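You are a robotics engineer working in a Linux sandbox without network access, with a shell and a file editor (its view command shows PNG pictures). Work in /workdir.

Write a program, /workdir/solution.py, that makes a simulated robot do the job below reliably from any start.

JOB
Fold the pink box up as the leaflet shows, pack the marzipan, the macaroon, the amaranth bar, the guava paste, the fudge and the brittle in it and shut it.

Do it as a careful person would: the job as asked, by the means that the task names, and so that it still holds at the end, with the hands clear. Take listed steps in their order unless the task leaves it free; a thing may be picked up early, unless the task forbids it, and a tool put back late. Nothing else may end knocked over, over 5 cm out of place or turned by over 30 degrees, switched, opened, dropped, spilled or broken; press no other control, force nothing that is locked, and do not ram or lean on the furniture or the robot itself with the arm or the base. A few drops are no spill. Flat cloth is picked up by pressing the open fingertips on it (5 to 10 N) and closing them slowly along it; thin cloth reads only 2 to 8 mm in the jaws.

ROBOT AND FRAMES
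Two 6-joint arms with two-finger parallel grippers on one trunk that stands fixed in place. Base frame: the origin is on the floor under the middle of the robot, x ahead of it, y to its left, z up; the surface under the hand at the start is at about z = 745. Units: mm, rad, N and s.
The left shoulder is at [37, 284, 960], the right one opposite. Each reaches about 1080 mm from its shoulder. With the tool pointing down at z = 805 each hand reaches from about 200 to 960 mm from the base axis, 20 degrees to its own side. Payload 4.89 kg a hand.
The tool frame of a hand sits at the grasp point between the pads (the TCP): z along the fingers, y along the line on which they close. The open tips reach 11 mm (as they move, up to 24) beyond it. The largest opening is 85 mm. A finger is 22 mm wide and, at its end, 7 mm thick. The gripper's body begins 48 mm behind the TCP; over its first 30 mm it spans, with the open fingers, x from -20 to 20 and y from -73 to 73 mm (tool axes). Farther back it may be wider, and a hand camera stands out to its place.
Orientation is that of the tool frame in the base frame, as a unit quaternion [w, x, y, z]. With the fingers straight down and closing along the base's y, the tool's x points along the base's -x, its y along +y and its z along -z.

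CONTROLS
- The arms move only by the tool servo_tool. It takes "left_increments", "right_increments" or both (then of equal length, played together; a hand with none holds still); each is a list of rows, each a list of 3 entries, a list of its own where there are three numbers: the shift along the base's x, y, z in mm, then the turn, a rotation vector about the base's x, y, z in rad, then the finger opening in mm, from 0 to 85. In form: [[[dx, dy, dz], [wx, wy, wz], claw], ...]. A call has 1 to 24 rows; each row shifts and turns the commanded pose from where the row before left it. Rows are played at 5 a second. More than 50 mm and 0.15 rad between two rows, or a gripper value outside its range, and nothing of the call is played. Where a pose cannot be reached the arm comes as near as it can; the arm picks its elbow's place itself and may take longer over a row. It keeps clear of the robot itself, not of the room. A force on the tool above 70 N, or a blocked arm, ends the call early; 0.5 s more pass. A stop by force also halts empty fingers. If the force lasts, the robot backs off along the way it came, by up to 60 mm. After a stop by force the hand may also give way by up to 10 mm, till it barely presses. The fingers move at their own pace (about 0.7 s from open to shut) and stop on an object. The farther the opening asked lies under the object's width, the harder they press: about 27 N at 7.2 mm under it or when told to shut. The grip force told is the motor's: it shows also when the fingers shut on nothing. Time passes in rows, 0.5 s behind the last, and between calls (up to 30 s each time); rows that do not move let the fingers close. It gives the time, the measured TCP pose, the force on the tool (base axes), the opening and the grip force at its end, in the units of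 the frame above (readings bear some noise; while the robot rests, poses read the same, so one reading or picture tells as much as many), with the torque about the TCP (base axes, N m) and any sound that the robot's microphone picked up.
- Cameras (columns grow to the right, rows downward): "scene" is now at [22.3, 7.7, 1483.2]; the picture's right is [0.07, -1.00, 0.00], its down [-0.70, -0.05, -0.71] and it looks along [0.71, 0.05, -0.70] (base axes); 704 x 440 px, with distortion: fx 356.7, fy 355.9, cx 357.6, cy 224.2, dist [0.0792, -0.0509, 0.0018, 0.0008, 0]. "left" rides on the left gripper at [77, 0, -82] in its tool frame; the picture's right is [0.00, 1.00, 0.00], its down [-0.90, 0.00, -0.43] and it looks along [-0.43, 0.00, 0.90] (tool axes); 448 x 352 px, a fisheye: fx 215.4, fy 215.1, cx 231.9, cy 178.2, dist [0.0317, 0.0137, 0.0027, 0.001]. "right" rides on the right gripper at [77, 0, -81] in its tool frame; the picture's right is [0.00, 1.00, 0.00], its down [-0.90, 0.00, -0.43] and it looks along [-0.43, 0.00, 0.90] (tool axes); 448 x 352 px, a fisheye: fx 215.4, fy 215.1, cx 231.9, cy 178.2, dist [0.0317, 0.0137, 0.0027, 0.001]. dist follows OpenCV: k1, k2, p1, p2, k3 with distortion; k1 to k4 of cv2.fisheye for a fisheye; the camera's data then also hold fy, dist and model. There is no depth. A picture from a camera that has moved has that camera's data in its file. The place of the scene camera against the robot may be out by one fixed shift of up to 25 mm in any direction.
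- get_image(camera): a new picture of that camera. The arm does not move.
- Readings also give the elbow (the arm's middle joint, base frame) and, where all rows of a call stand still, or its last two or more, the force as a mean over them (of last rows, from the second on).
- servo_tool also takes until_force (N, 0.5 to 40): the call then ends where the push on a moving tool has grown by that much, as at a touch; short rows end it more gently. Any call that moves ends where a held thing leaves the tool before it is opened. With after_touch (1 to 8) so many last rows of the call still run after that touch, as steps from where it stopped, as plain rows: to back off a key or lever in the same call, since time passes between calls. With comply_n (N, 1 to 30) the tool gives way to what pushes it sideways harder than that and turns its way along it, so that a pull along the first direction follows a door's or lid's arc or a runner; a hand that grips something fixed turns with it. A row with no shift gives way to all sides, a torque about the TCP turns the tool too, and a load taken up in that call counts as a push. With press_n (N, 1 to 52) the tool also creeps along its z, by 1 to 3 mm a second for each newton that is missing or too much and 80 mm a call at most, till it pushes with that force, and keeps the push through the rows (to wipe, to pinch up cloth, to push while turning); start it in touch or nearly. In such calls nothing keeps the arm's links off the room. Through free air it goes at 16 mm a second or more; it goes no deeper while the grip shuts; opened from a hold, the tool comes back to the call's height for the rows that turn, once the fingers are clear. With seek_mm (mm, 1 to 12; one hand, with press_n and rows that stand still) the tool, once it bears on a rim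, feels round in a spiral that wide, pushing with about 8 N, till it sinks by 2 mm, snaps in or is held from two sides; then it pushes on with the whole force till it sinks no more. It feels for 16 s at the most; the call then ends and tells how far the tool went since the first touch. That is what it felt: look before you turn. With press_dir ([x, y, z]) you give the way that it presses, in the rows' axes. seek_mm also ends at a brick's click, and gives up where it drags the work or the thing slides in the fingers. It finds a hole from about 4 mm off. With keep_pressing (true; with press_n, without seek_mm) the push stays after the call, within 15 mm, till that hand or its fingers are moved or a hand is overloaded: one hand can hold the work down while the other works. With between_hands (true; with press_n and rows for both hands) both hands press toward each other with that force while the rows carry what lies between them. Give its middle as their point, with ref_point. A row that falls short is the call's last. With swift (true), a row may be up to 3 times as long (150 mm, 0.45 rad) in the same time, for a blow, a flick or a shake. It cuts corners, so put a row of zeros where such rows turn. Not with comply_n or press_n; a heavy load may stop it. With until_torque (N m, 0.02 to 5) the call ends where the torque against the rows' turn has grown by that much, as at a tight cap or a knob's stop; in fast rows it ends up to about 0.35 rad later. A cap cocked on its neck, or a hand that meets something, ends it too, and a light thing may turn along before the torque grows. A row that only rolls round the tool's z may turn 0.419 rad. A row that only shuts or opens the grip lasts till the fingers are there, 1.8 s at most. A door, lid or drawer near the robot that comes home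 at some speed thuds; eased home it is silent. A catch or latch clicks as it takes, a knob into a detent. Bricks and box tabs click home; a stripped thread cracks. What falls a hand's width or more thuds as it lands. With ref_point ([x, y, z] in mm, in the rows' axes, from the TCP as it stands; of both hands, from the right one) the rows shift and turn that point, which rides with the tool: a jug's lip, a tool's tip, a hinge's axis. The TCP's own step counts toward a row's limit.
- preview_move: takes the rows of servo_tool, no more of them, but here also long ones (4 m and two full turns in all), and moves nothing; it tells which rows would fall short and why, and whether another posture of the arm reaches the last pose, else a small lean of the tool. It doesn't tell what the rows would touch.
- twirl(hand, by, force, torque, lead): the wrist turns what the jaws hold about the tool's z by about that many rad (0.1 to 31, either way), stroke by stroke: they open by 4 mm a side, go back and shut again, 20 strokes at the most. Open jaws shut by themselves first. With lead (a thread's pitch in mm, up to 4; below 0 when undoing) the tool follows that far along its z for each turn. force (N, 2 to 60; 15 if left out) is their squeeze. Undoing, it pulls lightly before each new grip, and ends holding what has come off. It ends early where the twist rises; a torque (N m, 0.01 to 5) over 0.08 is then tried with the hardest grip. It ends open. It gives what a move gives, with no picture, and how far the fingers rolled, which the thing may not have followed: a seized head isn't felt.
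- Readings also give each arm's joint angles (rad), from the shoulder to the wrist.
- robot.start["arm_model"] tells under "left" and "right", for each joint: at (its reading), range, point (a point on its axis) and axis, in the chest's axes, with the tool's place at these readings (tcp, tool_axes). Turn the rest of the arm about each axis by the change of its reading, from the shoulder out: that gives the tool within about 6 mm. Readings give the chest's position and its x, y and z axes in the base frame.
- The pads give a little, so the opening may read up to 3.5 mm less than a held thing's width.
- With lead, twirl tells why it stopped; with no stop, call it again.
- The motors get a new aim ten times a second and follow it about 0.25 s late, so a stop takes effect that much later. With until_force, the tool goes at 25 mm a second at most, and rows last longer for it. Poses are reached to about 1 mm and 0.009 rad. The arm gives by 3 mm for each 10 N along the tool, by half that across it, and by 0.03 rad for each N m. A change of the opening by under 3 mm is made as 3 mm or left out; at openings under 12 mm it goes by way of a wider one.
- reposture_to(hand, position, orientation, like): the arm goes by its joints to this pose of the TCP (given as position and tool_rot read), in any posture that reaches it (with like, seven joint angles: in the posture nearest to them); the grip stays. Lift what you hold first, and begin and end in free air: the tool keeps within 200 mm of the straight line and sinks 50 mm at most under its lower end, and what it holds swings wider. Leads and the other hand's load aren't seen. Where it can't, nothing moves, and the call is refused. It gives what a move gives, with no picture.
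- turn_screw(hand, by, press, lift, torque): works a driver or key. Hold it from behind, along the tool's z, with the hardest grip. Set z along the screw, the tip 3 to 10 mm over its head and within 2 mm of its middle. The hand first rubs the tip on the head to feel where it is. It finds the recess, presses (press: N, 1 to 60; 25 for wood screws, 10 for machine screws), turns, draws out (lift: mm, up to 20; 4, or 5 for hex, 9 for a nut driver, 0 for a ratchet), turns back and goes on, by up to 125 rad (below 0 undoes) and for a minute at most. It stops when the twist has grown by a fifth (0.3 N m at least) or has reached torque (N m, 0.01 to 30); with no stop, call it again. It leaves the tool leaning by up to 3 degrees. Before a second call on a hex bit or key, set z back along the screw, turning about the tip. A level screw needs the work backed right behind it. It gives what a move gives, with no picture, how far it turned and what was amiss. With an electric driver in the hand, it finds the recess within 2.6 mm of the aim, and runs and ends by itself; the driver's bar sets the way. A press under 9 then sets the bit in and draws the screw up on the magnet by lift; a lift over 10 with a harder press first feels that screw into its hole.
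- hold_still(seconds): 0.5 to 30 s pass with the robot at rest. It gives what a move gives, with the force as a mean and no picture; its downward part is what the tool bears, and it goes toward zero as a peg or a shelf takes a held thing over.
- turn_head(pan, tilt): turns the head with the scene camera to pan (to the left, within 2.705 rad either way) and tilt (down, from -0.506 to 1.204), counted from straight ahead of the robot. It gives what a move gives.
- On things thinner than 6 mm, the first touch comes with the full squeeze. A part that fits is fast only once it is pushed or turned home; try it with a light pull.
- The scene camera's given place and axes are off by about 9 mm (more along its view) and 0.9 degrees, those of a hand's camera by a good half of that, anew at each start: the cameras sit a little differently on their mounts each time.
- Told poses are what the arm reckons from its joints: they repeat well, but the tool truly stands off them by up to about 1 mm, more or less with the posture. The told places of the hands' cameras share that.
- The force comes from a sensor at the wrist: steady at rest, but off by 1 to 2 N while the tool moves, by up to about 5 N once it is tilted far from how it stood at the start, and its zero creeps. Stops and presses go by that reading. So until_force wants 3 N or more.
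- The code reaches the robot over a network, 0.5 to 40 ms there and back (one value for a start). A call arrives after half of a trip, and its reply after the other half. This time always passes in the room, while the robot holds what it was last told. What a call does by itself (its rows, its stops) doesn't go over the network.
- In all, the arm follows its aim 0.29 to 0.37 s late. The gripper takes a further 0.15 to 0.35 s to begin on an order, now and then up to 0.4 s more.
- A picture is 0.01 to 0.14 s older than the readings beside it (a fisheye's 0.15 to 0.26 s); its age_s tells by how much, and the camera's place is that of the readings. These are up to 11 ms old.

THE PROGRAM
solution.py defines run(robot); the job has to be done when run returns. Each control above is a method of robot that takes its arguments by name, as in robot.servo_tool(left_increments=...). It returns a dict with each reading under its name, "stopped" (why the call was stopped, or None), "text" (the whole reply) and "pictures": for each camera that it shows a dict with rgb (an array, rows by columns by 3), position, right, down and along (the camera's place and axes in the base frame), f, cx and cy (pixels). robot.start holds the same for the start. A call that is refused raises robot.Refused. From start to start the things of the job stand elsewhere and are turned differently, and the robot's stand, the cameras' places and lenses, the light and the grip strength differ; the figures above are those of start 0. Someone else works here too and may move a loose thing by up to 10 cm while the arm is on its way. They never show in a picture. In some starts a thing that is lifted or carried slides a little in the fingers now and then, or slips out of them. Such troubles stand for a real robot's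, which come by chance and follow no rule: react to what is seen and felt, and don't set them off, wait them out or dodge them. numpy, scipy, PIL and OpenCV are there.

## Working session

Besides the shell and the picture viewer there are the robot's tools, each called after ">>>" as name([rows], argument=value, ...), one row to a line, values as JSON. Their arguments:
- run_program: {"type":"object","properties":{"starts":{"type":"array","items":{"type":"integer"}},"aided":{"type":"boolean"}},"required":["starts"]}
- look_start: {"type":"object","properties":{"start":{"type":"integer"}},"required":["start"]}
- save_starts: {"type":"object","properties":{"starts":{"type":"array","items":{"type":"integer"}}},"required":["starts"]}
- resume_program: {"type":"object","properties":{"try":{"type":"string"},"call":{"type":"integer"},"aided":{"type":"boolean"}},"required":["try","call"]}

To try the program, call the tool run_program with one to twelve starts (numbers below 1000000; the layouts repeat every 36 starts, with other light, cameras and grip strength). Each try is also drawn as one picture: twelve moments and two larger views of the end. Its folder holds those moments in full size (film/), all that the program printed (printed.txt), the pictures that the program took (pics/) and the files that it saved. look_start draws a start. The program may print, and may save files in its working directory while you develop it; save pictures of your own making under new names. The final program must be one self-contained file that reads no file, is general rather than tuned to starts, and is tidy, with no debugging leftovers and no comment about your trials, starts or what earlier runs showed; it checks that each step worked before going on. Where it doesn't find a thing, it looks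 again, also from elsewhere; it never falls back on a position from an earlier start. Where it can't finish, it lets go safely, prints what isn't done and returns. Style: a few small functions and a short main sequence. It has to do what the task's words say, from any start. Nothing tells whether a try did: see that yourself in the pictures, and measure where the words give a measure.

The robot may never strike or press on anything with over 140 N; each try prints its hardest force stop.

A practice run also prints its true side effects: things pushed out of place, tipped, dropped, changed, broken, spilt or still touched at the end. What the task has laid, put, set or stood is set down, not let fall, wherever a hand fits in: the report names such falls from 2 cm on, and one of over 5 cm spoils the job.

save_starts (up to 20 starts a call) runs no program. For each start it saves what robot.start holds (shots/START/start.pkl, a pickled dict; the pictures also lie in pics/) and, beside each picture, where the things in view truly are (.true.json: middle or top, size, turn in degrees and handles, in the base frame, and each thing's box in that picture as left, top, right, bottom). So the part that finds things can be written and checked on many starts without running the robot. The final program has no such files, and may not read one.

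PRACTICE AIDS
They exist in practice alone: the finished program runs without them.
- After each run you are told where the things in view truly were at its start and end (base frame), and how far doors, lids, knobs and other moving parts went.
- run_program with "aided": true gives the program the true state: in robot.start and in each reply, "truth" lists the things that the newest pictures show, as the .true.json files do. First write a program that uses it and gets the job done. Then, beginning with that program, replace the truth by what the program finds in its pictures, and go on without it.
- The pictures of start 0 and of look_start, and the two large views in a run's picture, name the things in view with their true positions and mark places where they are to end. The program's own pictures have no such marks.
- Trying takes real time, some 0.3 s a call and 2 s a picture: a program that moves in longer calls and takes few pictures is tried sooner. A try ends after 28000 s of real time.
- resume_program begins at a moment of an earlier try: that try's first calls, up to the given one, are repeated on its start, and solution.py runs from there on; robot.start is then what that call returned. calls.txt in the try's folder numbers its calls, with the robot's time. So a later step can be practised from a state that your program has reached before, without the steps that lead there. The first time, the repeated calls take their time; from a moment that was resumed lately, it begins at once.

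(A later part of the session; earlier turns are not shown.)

```bash
cd /workdir && for d in runs/023_*; do echo == $d; grep -E "cmd|goal|edge 5|edge 6|dragged" $d/log.txt | cut -c1-150 | head -12; done; for d in runs/022_start2 runs/022_start21 runs/022_start29; do echo == $d; tail -22 $d/log.txt | cut -c1-170; done
```

```text
== runs/023_start0
edge 577.0 VAR 0
goal [681.         211.90198396 -15.        ]
[12.3] dragged |l [734 405 2] F[1 0 9] g0 |r [641 57 3] F[4 0 8] g0 box 717 207 y-8 
   cmd [-64.   8.  -8.] moved [-28.   3.  -1.] ratio 0.4
[19.7] dragged |l [737 397 2] F[0 1 8] g0 |r [608 61 3] F[4 -1 7] g0 box 690 207 y-11 
   cmd [-68.   9. -13.] moved [-28.   0.  -3.] ratio 0.35
[26.4] dragged |l [741 404 2] F[-5 0 10] g0 |r [628 63 3] F[4 -1 7] g0 box 686 212 y-14 
   cmd [-15.   9.  -8.] moved [-3.  5. -3.] ratio 0.36
[32.9] dragged |l [735 405 2] F[2 2 8] g0 |r [637 57 3] F[4 -1 7] g0 box 681 211 y-15 
   cmd [-10.  -0.  -2.] moved [-5. -1. -1.] ratio 0.53
goal [689. 170.  20.]
== runs/023_start110
edge 682.0 VAR 3
goal [786.         229.03764444 -15.        ]
[12.5] dragged |l [838 422 3] F[-1 0 8] g30 |r [745 74 5] F[1 -1 2] g32 box 841 222 y6 
   cmd [-58.   5. -31.] moved [ -3.  -2. -10.] ratio 0.25
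[24.9] dragged |l [869 388 3] F[-1 2 7] g30 |r [667 89 4] F[0 0 0] g30 box 838 214 y2 
   cmd [-104.   13.  -40.] moved [-3. -8. -4.] ratio 0.07
[35.0] dragged |l [860 404 2] F[0 3 6] g30 |r [679 93 3] F[0 0 0] g30 box 835 212 y0 
   cmd [-99.  29. -32.] moved [-3. -2. -2.] ratio 0.04
[45.2] dragged |l [857 411 3] F[1 2 6] g30 |r [684 94 2] F[0 0 0] g30 box 832 213 y-1 
   cmd [-93.  32. -28.] moved [-3.  1. -1.] ratio 0.03
[55.1] dragged |l [856 412 3] F[0 3 6] g30 |r [688 92 2] F[0 0 -1] g30 box 829 213 y-2 
   cmd [-87.  30. -27.] moved [-3.  0. -1.] ratio 0.03
== runs/023_start160
edge 574.0 VAR 4
goal [678.         302.78162523 -15.        ]
[17.9] dragged |l [732 503 3] F[4 1 7] g0 |r [636 156 3] F[0 0 8] g0 box 728 318 y-24 
   cmd [-114.    0.   15.] moved [-65.   8.   6.] ratio 0.55
[31.7] dragged |l [694 513 3] F[4 0 7] g0 |r [636 158 3] F[0 0 7] g0 box 680 323 y-17 
   cmd [-83.   0.  15.] moved [-47.   5.   7.] ratio 0.54
[39.8] dragged |l [727 485 3] F[2 3 7] g0 |r [639 135 3] F[0 3 6] g0 box 679 298 y-15 
   cmd [ -3. -34.   3.] moved [ -2. -25.   2.] ratio 0.71
goal [686.         212.78162523  20.        ]
== runs/023_start200
edge 578.0 VAR 5
goal [682.         341.59816949 -15.        ]
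[10.2] dragged |l [735 538 3] F[4 -1 8] g0 |r [643 190 5] F[4 0 7] g0 box 746 343 y-20 
   cmd [-164.    0.    2.] moved [-101.   -1.   -3.] ratio 0.61
[17.3] dragged |l [711 535 3] F[3 -1 8] g0 |r [633 184 3] F[3 0 7] g0 box 686 344 y-19 
   cmd [-95.   0.   8.] moved [-60.   1.   1.] ratio 0.6
[24.1] dragged |l [728 535 3] F[3 -1 7] g0 |r [645 186 3] F[-4 2 8] g0 box 684 342 y-16 
   cmd [-5. -4.  6.] moved [-2. -2.  3.] ratio 0.49
goal [690.         251.59816949  20.        ]
== runs/023_start65
edge 629.0 VAR 1
goal [733.        195.0924023 -15.       ]
[12.6] dragged |l [784 435 3] F[0 0 6] g0 |r [693 89 4] F[2 -1 4] g0 box 808 239 y0 
   cmd [-128.    0.  -21.] moved [-53.  -4.  -6.] ratio 0.39
[24.3] dragged |l [790 397 3] F[0 -1 6] g0 |r [620 82 2] F[0 0 0] g0 box 749 229 y-10 
   cmd [-142.    0.  -28.] moved [-59. -10. -10.] ratio 0.4
[32.8] dragged |l [792 350 2] F[0 1 3] g0 |r [673 12 3] F[1 2 5] g0 box 735 196 y-14 
   cmd [-30. -64. -10.] moved [-14. -33.  -4.] ratio 0.49
goal [741.   170.    25.39]
== runs/023_start93
edge 629.0 VAR 2
goal [733.         318.30078547 -15.        ]
[12.8] dragged |l [786 531 2] F[0 2 18] g0 |r [695 181 2] F[7 -2 14] g0 box 802 335 y0 
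   cmd [-126.    0.  -16.] moved [-58.  -2.  -2.] ratio 0.41
[24.3] dragged |l [793 500 2] F[0 2 19] g0 |r [628 177 1] F[5 -2 12] g0 box 759 323 y-6 
   cmd [-129.    0.  -27.] moved [-43. -12.  -5.] ratio 0.29
[32.6] dragged |l [800 495 2] F[-1 3 17] g0 |r [662 162 2] F[7 0 13] g0 box 749 316 y-10 
   cmd [-48.  -9. -17.] moved [-10.  -8.  -4.] ratio 0.23
[40.0] dragged |l [793 509 2] F[-5 3 17] g0 |r [677 167 2] F[7 -2 13] g0 box 745 315 y-12 
   cmd [-28.   6. -10.] moved [-4.  0. -2.] ratio 0.17
[46.5] dragged |l [790 510 2] F[1 -2 17] g0 |r [683 166 2] F[7 -2 13] g0 box 741 316 y-13 
   cmd [-21.   6.  -6.] moved [-4.  2. -1.] ratio 0.19
== runs/022_start2
[158.8] slid |r [9 -93 20] F[-1 0 2] g0 box 828 225 y1 lbe=84 lfe=84 ls=90 wt=27 
[160.2] slid |r [8 -94 13] F[-1 0 1] g0 box 828 225 y1 lbe=84 lfe=84 ls=90 wt=27 
[161.6] slid |r [8 -94 7] F[-2 -1 1] g0 box 828 225 y1 lbe=84 lfe=84 ls=90 wt=27 
[164.1] opened |r [8 -93 27] F[-1 -1 1] g19 box 828 225 y1 lbe=84 lfe=84 ls=90 wt=27 
[166.1] clamped |r [9 -94 27] F[-1 0 1] g0 box 828 225 y1 lbe=84 lfe=84 ls=90 wt=27 
[167.7] slid |r [9 -94 19] F[-1 0 1] g0 box 828 225 y1 lbe=84 lfe=84 ls=90 wt=27 
[169.1] slid |r [9 -93 13] F[-1 0 1] g0 box 828 225 y1 lbe=84 lfe=84 ls=90 wt=27 
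[170.6] slid |r [8 -93 7] F[-1 0 1] g0 box 828 225 y1 lbe=84 lfe=84 ls=90 wt=27 
[173.0] opened |r [8 -94 27] F[-1 0 1] g19 box 828 225 y1 lbe=84 lfe=84 ls=90 wt=27 
[175.2] clamped |r [9 -94 28] F[-1 0 1] g0 box 828 224 y1 lbe=84 lfe=84 ls=90 wt=27 
[176.8] slid |r [9 -94 19] F[-1 -1 1] g0 box 828 224 y1 lbe=84 lfe=84 ls=90 wt=27 
[178.3] slid |r [8 -93 13] F[-1 0 2] g0 box 828 224 y1 lbe=84 lfe=84 ls=90 wt=27 
[179.7] slid |r [9 -94 7] F[-1 -1 1] g0 box 828 224 y1 lbe=84 lfe=84 ls=90 wt=27 
[182.1] opened |r [8 -93 27] F[-1 0 1] g19 box 828 224 y1 lbe=84 lfe=84 ls=90 wt=27 
[184.3] LOOK front locked |l [-92 36 16] F[-1 0 18] g3 |r [8 -73 131] F[-1 -1 1] g85 box 828 224 y1 lbe=84 lfe=84 ls=90 rs=79 wt=27 
goal [787.   170.    30.45]
[197.9] carried |r [8 -94 22] F[-1 0 1] g0 box 829 224 y1 lbe=84 lfe=84 ls=78 rs=79 wt=27 
[200.2] LOOK turned |l [-151 149 170] F[0 0 0] g85 |r [10 -131 111] F[-1 0 0] g30 box 829 224 y1 lbe=84 lfe=84 ls=78 rs=79 wt=27 
[204.6] hold |r [12 -20 5] F[-7 -5 30] g0 box 829 224 y1 lbe=84 lfe=84 ls=78 rbe=83 rs=79 wt=27 
[204.6] LOOK held |l [-152 150 171] F[1 0 0] g85 |r [12 -20 5] F[-7 -5 30] g0 box 829 224 y1 lbe=84 lfe=84 ls=78 rbe=83 rs=79 wt=27 
   NOTE ['stops so far: 1, the hardest at 70 N']
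   STOPPED stopped in row 9 (left hand): the force on the tool passed its limit at 70 N (the readings
== runs/022_start21
edge 620.0 VAR 0
['stopped', 'text', 'every row is in reach', 'truth', 'pictures'] every row is in reach
['stopped', 'text', 'right hand would fall short', 'truth', 'pictures'] right hand would fall short: row 1, 2 (row 1: joint 3 at its end (1 is at the shoulder); short by 
[1.6] LOOK survey |l [-121 -84 249] F[0 0 0] g85 |r [-127 -465 250] F[0 0 -1] g85 box 859 337 y1 
goal [724.         318.30078547 -15.        ]
[7.7] touch |l [854 538 3] F[-1 0 5] g0 |r [862 168 5] F[-1 0 9] g0 box 859 337 y1 
   z [np.float64(2.7), np.float64(5.09)]
[12.2] dragged |l [776 511 3] F[0 -2 9] g0 |r [682 154 4] F[2 1 8] g0 box 787 325 y-5 
   z [np.float64(2.8), np.float64(3.59)]
[17.6] LOOK calib |l [3 129 200] F[0 1 0] g85 |r [-48 -167 201] F[0 1 0] g85 box 787 325 y-5 
[20.4] LOOK calib |l [9 171 190] F[0 0 0] g85 |r [10 -170 191] F[0 1 0] g85 box 787 325 y-5 
[25.2] LOOK calib |l [-21 130 170] F[0 1 0] g85 |r [-19 -130 172] F[0 0 0] g85 box 787 325 y-5 
[29.6] hold |r [1 -46 9] F[-8 -5 33] g0 box 787 325 y-5 
[31.8] LOOK held |l [-51 39 130] F[0 0 0] g85 |r [1 -47 9] F[-8 -5 35] g0 box 787 326 y-5 
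   NOTE ['stops so far: 1, the hardest at 82 N']
   STOPPED stopped in row 17 (left hand): the force on the tool passed its limit at 82 N (the reading
== runs/022_start29
[160.7] slid |r [9 -95 14] F[0 0 0] g0 box 799 225 y-3 
[162.2] slid |r [9 -94 8] F[-1 0 0] g0 box 799 225 y-3 
[165.0] opened |r [8 -94 28] F[0 0 -1] g19 box 799 225 y-3 
[167.1] clamped |r [9 -94 28] F[-1 0 -1] g0 box 799 225 y-3 
[168.7] slid |r [9 -94 20] F[-1 0 0] g0 box 799 225 y-3 
[170.2] slid |r [9 -94 14] F[-1 0 0] g0 box 799 225 y-3 
[171.6] slid |r [9 -95 8] F[0 0 0] g0 box 799 225 y-3 
[174.2] opened |r [9 -94 28] F[-1 0 -1] g19 box 799 225 y-3 
[176.3] clamped |r [8 -94 28] F[0 0 -1] g0 box 799 225 y-3 
[178.0] slid |r [9 -95 20] F[-1 0 0] g0 box 799 225 y-3 
[179.4] slid |r [9 -94 14] F[-1 0 0] g0 box 799 225 y-3 
[180.9] slid |r [8 -94 8] F[-1 0 0] g0 box 799 225 y-3 
[183.3] opened |r [9 -94 28] F[-1 0 -1] g19 box 799 225 y-3 
[185.7] LOOK front locked |l [-91 24 5] F[-2 -2 18] g0 |r [9 -75 132] F[-1 0 0] g85 box 799 225 y-3 rs=79 
goal [738.   170.    25.06]
   ASTRAY left [ -0.1  -1.3 -13. ]
[201.4] carried |r [8 -95 22] F[0 0 0] g0 box 799 225 y-3 rs=79 
[203.7] LOOK turned |l [-150 150 170] F[0 -1 -1] g85 |r [-7 -138 112] F[0 0 -1] g30 box 799 225 y-3 rs=79 
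[208.1] hold |r [11 -20 5] F[-8 -6 30] g0 box 799 225 y-3 rbe=89 rs=79 
[208.1] LOOK held |l [-151 150 171] F[0 -1 -1] g85 |r [11 -20 5] F[-8 -6 30] g0 box 799 225 y-3 rbe=89 rs=79 
   NOTE ['stops so far: 1, the hardest at 77 N']
   STOPPED stopped in row 9 (left hand): the force on the tool passed its limit at 77 N (the readings
```

```bash
cd /workdir && for d in runs/023_start0 runs/023_start65 runs/023_start160 runs/023_start200; do echo == $d; sed -n '/wall up/,/LOOK turned/p' $d/log.txt | sed -E 's/(lbe|rbe|lfe|rfe)=[0-9]+ //g' | cut -c1-170; done; cat c2.py c4.py | head -60
```

```text
== runs/023_start0
[177.3] wall up |r [-44 -83 67] F[3 1 0] g71 box 689 213 y-15 fw=89 iw=32 ls=90 wt=39 
[180.8] fold 148 |r [-44 -84 20] F[2 0 1] g31 box 689 213 y-14 fw=88 iw=61 ls=90 wt=86 
[183.9] gap 10.5 |r [-44 -92 24] F[-3 3 -1] g14 box 689 213 y-15 fw=89 iw=98 ls=90 wt=74 
[192.3] pressed |l [56 -87 50] F[-2 5 25] g0 |r [-44 -93 23] F[2 -1 0] g14 box 689 213 y-14 fw=89 iw=99 ls=88 rs=88 wt=73 
[194.5] clamped |l [57 -86 49] F[-4 6 29] g0 |r [-43 -93 24] F[2 -1 0] g14 box 689 213 y-14 fw=89 iw=100 ls=88 rs=88 wt=72 
[196.0] slid |l [57 -86 49] F[-2 7 29] g0 |r [-43 -93 24] F[1 -5 14] g13 box 690 212 y-14 fw=89 iw=100 ls=88 rs=88 wt=72 
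[198.1] opened |l [55 -89 23] F[1 1 0] g0 |r [-44 -93 23] F[0 -1 -2] g16 box 698 204 y-21 z747 t1 fw=89 iw=99 ls=88 rs=88 wt=73 
[200.5] pressed |l [55 -89 9] F[-8 1 36] g0 |r [-44 -93 21] F[3 -2 -6] g17 box 699 202 y-22 fw=89 iw=99 ls=88 rs=88 wt=73 
[202.8] clamped |l [56 -89 9] F[-9 1 43] g0 |r [-44 -95 22] F[2 -4 -4] g12 box 699 202 y-22 fw=90 iw=110 ls=88 rs=88 wt=70 
[204.3] slid |l [56 -89 9] F[-8 1 42] g0 |r [-44 -95 22] F[-1 -9 11] g12 box 699 202 y-22 fw=90 iw=110 ls=88 rs=88 wt=70 
[206.4] opened |l [56 -89 9] F[-8 1 42] g0 |r [-44 -94 22] F[0 -4 -3] g15 box 700 202 y-22 fw=90 iw=108 ls=88 rs=88 wt=70 
[208.1] pressed |l [56 -89 8] F[-12 0 52] g0 |r [-44 -93 23] F[1 -3 -3] g15 box 700 202 y-22 fw=90 iw=108 ls=88 rs=88 wt=70 
[210.2] clamped |l [56 -89 8] F[-11 0 52] g0 |r [-44 -95 23] F[1 -3 0] g12 box 700 202 y-22 fw=90 iw=111 ls=88 rs=88 wt=69 
[211.7] slid |l [56 -89 8] F[-10 1 51] g0 |r [-44 -95 23] F[-1 -9 13] g12 box 700 202 y-22 fw=90 iw=110 ls=88 rs=88 wt=70 
[213.8] opened |l [57 -89 8] F[-11 1 52] g0 |r [-44 -93 23] F[0 -3 -2] g15 box 700 202 y-22 fw=90 iw=109 ls=88 rs=88 wt=70 
[221.3] LOOK front locked |l [15 55 130] F[1 0 -2] g85 |r [-48 -65 131] F[0 -1 0] g85 box 695 197 y-20 fw=52 iw=64 ls=81 wt=46 
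goal [689. 170.  20.]
[228.3] carried |r [7 -93 22] F[2 0 2] g3 box 670 226 y20 iw=54 ls=80 rs=80 wt=36 
[230.9] LOOK turned |l [-5 179 170] F[0 0 -1] g85 |r [6 -149 111] F[1 0 0] g30 box 671 223 y20 fw=16 iw=54 wt=37 
== runs/023_start65
[178.6] wall up |r [-43 -81 66] F[0 -4 -1] g71 box 743 199 y-13 fw=90 iw=30 ls=90 wt=40 
[182.1] fold 148 |r [-42 -82 19] F[1 -2 2] g30 box 744 200 y-12 fw=90 iw=58 ls=90 wt=90 
   ASTRAY right [ 0.4  2.1 -3.5]
[186.2] gap 10.5 |r [-42 -91 21] F[-1 2 -1] g15 box 744 199 y-12 z750 t2 fw=89 iw=98 ls=92 wt=74 
[194.6] pressed |l [57 -87 51] F[-4 5 25] g0 |r [-42 -92 21] F[1 -2 0] g14 box 743 198 y-13 z748 t1 fw=89 iw=101 ls=91 rs=88 wt=72 
[196.3] clamped |l [58 -86 51] F[-1 6 29] g0 |r [-42 -94 23] F[0 -2 -5] g10 box 742 197 y-12 z749 t2 fw=90 iw=109 ls=90 rs=88 wt=70 
[197.8] slid |l [57 -86 49] F[-5 8 28] g0 |r [-42 -94 20] F[-3 -3 0] g9 box 744 198 y-13 z748 t1 fw=90 iw=108 ls=90 rs=88 wt=72 
   NOTE ['heard: click, click']
[201.4] opened |l [56 -90 24] F[0 0 1] g0 |r [-42 -94 26] F[0 0 -1] g14 box 752 190 y-18 fw=89 iw=88 ls=89 rs=89 wt=91 
[203.1] pressed |l [56 -90 9] F[-11 -2 34] g0 |r [-43 -94 27] F[0 0 0] g14 box 752 190 y-18 fw=89 iw=88 ls=89 rs=89 wt=91 
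   ASTRAY left [  0.4   0.  -64.3]
[210.7] LOOK front locked |l [14 48 131] F[1 0 0] g85 |r [-47 -73 135] F[0 -1 0] g85 box 752 190 y-18 fw=89 iw=88 ls=89 rs=89 wt=91 
goal [741.   170.    25.39]
[217.9] carried |r [7 -95 24] F[0 0 0] g10 box 741 167 y25 fw=90 iw=90 ls=89 rs=89 wt=90 
[220.4] LOOK turned |l [12 228 170] F[-1 -2 0] g85 |r [9 -92 114] F[0 0 -1] g30 box 741 167 y25 fw=89 iw=91 ls=89 rs=89 wt=89 
== runs/023_start160
[182.0] wall up |r [-42 -82 66] F[-1 -4 1] g71 box 685 302 y-15 fw=90 iw=26 ls=90 wt=43 
   STOPPED stopped in row 14 (right hand): the held thing left the tool; the commanded pose is now th
[186.8] fold 148 |r [-42 -84 18] F[0 0 -2] g28 box 686 303 y-15 fw=88 iw=57 ls=90 wt=94 
[190.4] gap 10.5 |r [-42 -93 22] F[-1 2 -1] g13 box 685 301 y-15 z750 t2 fw=90 iw=104 ls=92 wt=70 
[198.7] pressed |l [56 -88 52] F[-4 4 25] g0 |r [-42 -93 23] F[0 -1 0] g13 box 684 302 y-15 z748 t1 fw=90 iw=105 ls=88 rs=88 wt=70 
[200.8] clamped |l [57 -87 51] F[-4 6 30] g0 |r [-42 -94 22] F[1 -2 -2] g9 box 685 302 y-15 z749 t1 fw=90 iw=109 ls=88 rs=88 wt=72 
[202.2] slid |l [57 -87 50] F[-4 6 27] g0 |r [-42 -93 21] F[-1 -4 4] g9 box 686 302 y-16 z748 t1 fw=90 iw=108 ls=88 rs=88 wt=72 
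   NOTE ['heard: click, click']
[204.7] opened |l [57 -87 47] F[-2 5 29] g0 |r [-43 -92 23] F[-1 -1 -1] g14 box 686 301 y-16 z750 t2 fw=89 iw=88 ls=89 rs=89 wt=91 
[206.4] pressed |l [58 -87 45] F[-4 7 40] g0 |r [-42 -93 24] F[0 -3 -1] g14 box 687 301 y-16 z751 t3 fw=90 iw=85 ls=90 rs=90 wt=94 
   ASTRAY left [  0.1  -0.5 -30.6]
[214.6] LOOK front locked |l [27 42 130] F[-1 0 0] g85 |r [-44 -74 133] F[0 0 1] g85 box 687 300 y-16 fw=90 iw=84 ls=90 rs=90 wt=95 
goal [686.         212.78162523  20.        ]
[221.5] carried |r [7 -93 23] F[0 0 0] g10 box 686 213 y20 fw=90 iw=86 ls=90 rs=90 wt=95 
[223.8] LOOK turned |l [-3 291 170] F[0 -1 -1] g85 |r [7 -94 113] F[0 0 0] g30 box 686 213 y20 fw=90 iw=86 ls=90 rs=90 wt=93 
== runs/023_start200
[170.4] wall up |r [-41 -81 66] F[0 0 -1] g71 box 694 352 y-13 ls=40 
[173.9] fold 148 |r [-41 -83 19] F[0 0 -1] g29 box 694 352 y-13 ls=40 
[177.1] gap 10.5 |r [-41 -92 24] F[1 0 -1] g10 box 694 352 y-13 ls=40 
   ASTRAY left [  0.4  -0.2 -12.8]
[190.8] pressed |l [55 -90 29] F[0 0 0] g0 |r [-41 -92 23] F[0 0 -1] g10 box 690 353 y-13 ls=47 rs=78 
[193.0] clamped |l [55 -90 14] F[0 0 0] g0 |r [-41 -92 23] F[0 0 -1] g0 box 690 353 y-13 ls=47 rs=78 
[194.5] slid |l [55 -90 14] F[0 1 0] g0 |r [-41 -92 14] F[0 0 0] g0 box 690 353 y-13 ls=47 rs=78 
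[197.0] opened |l [55 -90 14] F[0 0 0] g0 |r [-41 -91 23] F[0 0 -1] g14 box 690 353 y-13 ls=47 rs=78 
[198.8] pressed |l [55 -90 9] F[-10 -5 40] g0 |r [-42 -92 24] F[0 0 -1] g14 box 690 353 y-13 ls=47 rs=77 
[201.8] clamped |l [55 -90 9] F[-10 -5 43] g0 |r [-41 -93 23] F[0 0 -1] g0 box 690 353 y-13 ls=47 rs=76 
[203.4] slid |l [55 -90 9] F[-10 -5 43] g0 |r [-41 -92 15] F[0 0 0] g0 box 690 353 y-13 ls=47 rs=76 
[205.9] opened |l [55 -90 9] F[-9 -4 43] g0 |r [-41 -92 23] F[0 0 -1] g14 box 690 353 y-13 ls=47 rs=76 
[207.6] pressed |l [55 -90 9] F[-11 -5 52] g0 |r [-41 -92 23] F[0 0 -1] g14 box 691 353 y-13 ls=47 rs=76 
[209.8] clamped |l [56 -90 9] F[-10 -5 52] g0 |r [-41 -92 23] F[0 0 -1] g0 box 691 353 y-13 ls=47 rs=76 
[211.3] slid |l [56 -89 9] F[-10 -5 52] g0 |r [-42 -93 15] F[1 0 0] g0 box 691 353 y-13 ls=47 rs=76 
[214.0] opened |l [56 -89 9] F[-9 -5 52] g0 |r [-41 -92 23] F[0 0 -1] g14 box 691 353 y-13 ls=47 rs=76 
   ASTRAY left [ -0.9   0.5 -69.5]
[222.5] LOOK front locked |l [34 39 130] F[0 0 0] g85 |r [-38 -75 131] F[0 0 -1] g85 box 691 354 y-13 ls=47 rs=76 
goal [690.         251.59816949  20.        ]
[230.2] carried |r [9 -93 21] F[0 0 0] g0 box 691 354 y-13 rs=76 
[232.7] LOOK turned |l [-150 150 170] F[0 0 1] g85 |r [80 -173 110] F[0 0 -1] g30 box 691 354 y-13 rs=76 
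from pt import *
N=['marzipan','macaroon','amaranth bar','guava paste','fudge','brittle']; D={n:[] for n in N}
g=grid(np.arange(-9,10,3),np.arange(-9,10,3),0).reshape(-1,3)
for run in RUNS:
    M=calibrate(run if run[:3]!='024' else '022_start5')[0] or {'right':np.zeros(6)}
    for r in V:
        if r['run']==run and 'right' in r['pics'] and r['tag'].split()[0] in('survey','calib','drag','board','over','turned'):
            v=View(r['pics']['right'],M['right'],edge_of(run)); T={t['name']:t for t in r['pics']['right']['truth']}
            for n in N:
                if n in T and T[n]['foot_top_z'][0]>752:
                    px=v.project(g+[*T[n]['centre'][:2],T[n]['foot_top_z'][1]])[None]
                    if sample(v.clear,px).min()>0.9: D[n].append([*sample(v.colour,px).mean((0,1)),RUNS.index(run)])
im=np.full((700,1400,3),255,np.uint8); C=[(0,150,150),(255,140,0),(120,120,0),(200,0,0),(255,0,255),(90,40,0)]
for n,c in zip(N,C):
    d=np.array(D[n]); print(n,len(d),np.percentile(d[:,:3],[3,50,97],0).T.round(2).tolist())
    for a,b,l,k in d:
        cv2.circle(im,(int(200+a*450),int(350-b*450)),3,c,-1); cv2.circle(im,(int(900+a*450),int(250-l*300)),3,c,-1)
for x in(200,900): cv2.line(im,(x,0),(x,700),(0,0,0))
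cv2.line(im,(0,350),(700,350),(0,0,0)); cv2.line(im,(700,250),(1400,250),(0,0,0))
Image.fromarray(im).save('t.png')
from pt import *
ims=[];L=[]
for run in ('022_start28','022_start5'):
    M=calibrate(run)[0]; print(M)
    for r in V:
        if r['run']==run and r['tag'][:4]=='over':
            n=r['tag'][5:]; v=View(r['pics']['right'],M['right'],edge_of(run)); t=r['truth'][n]; l,w,h=SWEETS[n][:3]
            o=around([(l/2,w/2),(-l/2,w/2),(-l/2,-w/2),(l/2,-w/2)],4) if l>w else np.array([(cos(a),sin(a)) for a in range(0,360,10)])*w/2
            c=v.project(vec(*t['centre'])).astype(int); im=up(v.picture['rgb'],4)
            for z,col in zip(t['foot_top_z'],((0,0,255),(0,255,0))):
                for p in v.project(np.c_[o,o[:,0]*0]@rz(t['yaw']).T+[*t['centre'][:2],z]): cv2.circle(im,tuple(np.int32(p*4+1.5)),1,col,-1)
            ims.append(im[c[1]*4-180:c[1]*4+180,c[0]*4-180:c[0]*4+180]); L.append(n)
sheet(ims,4,'t.png',L)
```

```bash
cd /workdir && ls runs/024_start5 | head; grep -n "" runs/024_start5/calls.txt | sed -n '1,3p'; awk '$0 ~ /39[0-9]\.[0-9]/' runs/024_start5/calls.txt | cut -c1-260 | head -20; grep -h "grip " runs/02[234]*/log.txt | grep -v side | sort | cut -c1-60
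```

```text
calls.txt
data.pkl
film
film.png
log.txt
pics
printed.txt
solution.py
1:1 0.1 s preview_move
2:2 0.1 s preview_move
3:3 1.9 s servo_tool
244 391.3 s servo_tool
245 392.6 s servo_tool
246 393.6 s servo_tool
247 394.5 s servo_tool
248 397.0 s servo_tool
249 398.1 s servo_tool
   grip amaranth bar 33.9 17.1
   grip amaranth bar 33.9 19.1
   grip amaranth bar 33.9 21.4
   grip brittle 32.0 16.7
   grip brittle 32.0 17.2
   grip brittle 32.0 18.9
   grip fudge 28.1 16.9
   grip fudge 29.1 17.4
   grip fudge 29.1 17.5
   grip guava paste 25.0 19.8
   grip guava paste 28.8 2.8
   grip guava paste 29.2 2.5
   grip macaroon 42.9 17.1
   grip macaroon 42.9 17.6
   grip macaroon 42.9 20.9
   grip marzipan 40.6 4.2
   grip marzipan 40.6 4.9
   grip marzipan 41.3 3.7
```

```bash
cd /workdir && grep -rh -i "short" runs/*/printed.txt runs/*/log.txt 2>/dev/null | cut -c1-260 | sort | uniq | head -8; grep -rh "STOPPED" runs/*/log.txt | sed -E 's/[0-9]+/N/g' | cut -c1-140 | sort | uniq -c
```

```text
['stopped', 'text', 'right hand would fall short', 'truth', 'pictures'] right hand would fall short: row 1, 2 (row 1: joint 3 at its end (1 is at the shoulder); short by 116.0 mm and 0.0 rad; no clear posture reaches the last pose from here)
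['stopped', 'text', 'right hand would fall short', 'truth', 'pictures'] right hand would fall short: row 1, 2 (row 1: joint 3 at its end (1 is at the shoulder); short by 161.0 mm and 0.0 rad; no clear posture reaches the last pose from here)
['stopped', 'text', 'right hand would fall short', 'truth', 'pictures'] right hand would fall short: row 1, 2 (row 1: joint 3 at its end (1 is at the shoulder); short by 173.0 mm and 0.0 rad; no clear posture reaches the last pose from here)
['stopped', 'text', 'right hand would fall short', 'truth', 'pictures'] right hand would fall short: row 1, 2 (row 1: joint 3 at its end (1 is at the shoulder); short by 207.0 mm and 0.0 rad; no clear posture reaches the last pose from here)
['stopped', 'text', 'right hand would fall short', 'truth', 'pictures'] right hand would fall short: row 1, 2 (row 1: joint 3 at its end (1 is at the shoulder); short by 221.0 mm and 0.0 rad; no clear posture reaches the last pose from here)
['stopped', 'text', 'right hand would fall short', 'truth', 'pictures'] right hand would fall short: row 1, 2 (row 1: joint 3 at its end (1 is at the shoulder); short by 251.0 mm and 0.0 rad; no clear posture reaches the last pose from here)
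['stopped', 'text', 'right hand would fall short', 'truth', 'pictures'] right hand would fall short: row 1, 2 (row 1: joint 3 at its end (1 is at the shoulder); short by 257.0 mm and 0.0 rad; no clear posture reaches the last pose from here)
['stopped', 'text', 'right hand would fall short', 'truth', 'pictures'] right hand would fall short: row 1, 2 (row 1: joint 3 at its end (1 is at the shoulder); short by 274.0 mm and 0.0 rad; no clear posture reaches the last pose from here)
      2    STOPPED stopped in row N (left hand): the force on the tool changed by as much as was asked; the c
      3    STOPPED stopped in row N (left hand): the force on the tool passed its limit at N N (the reading
      4    STOPPED stopped in row N (left hand): the force on the tool passed its limit at N N (the readings
      6    STOPPED stopped in row N (left hand): the held thing left the tool; the commanded pose is now the
     10    STOPPED stopped in row N (right hand): the held thing left the tool; the commanded pose is now th
      2    STOPPED stopped in row N (right hand): the held thing left the tool; the commanded pose is now the
      1 STOPPED stopped in row N (left hand): the force on the tool passed its limit a
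      2 STOPPED stopped in row N (left hand): the held thing left the tool; the commanded pose is now the measured one
      2 STOPPED stopped in row N (right hand): the held thing left the tool; the comma
      9 STOPPED stopped in row N (right hand): the held thing left the tool; the commanded pose is now the measured one
```

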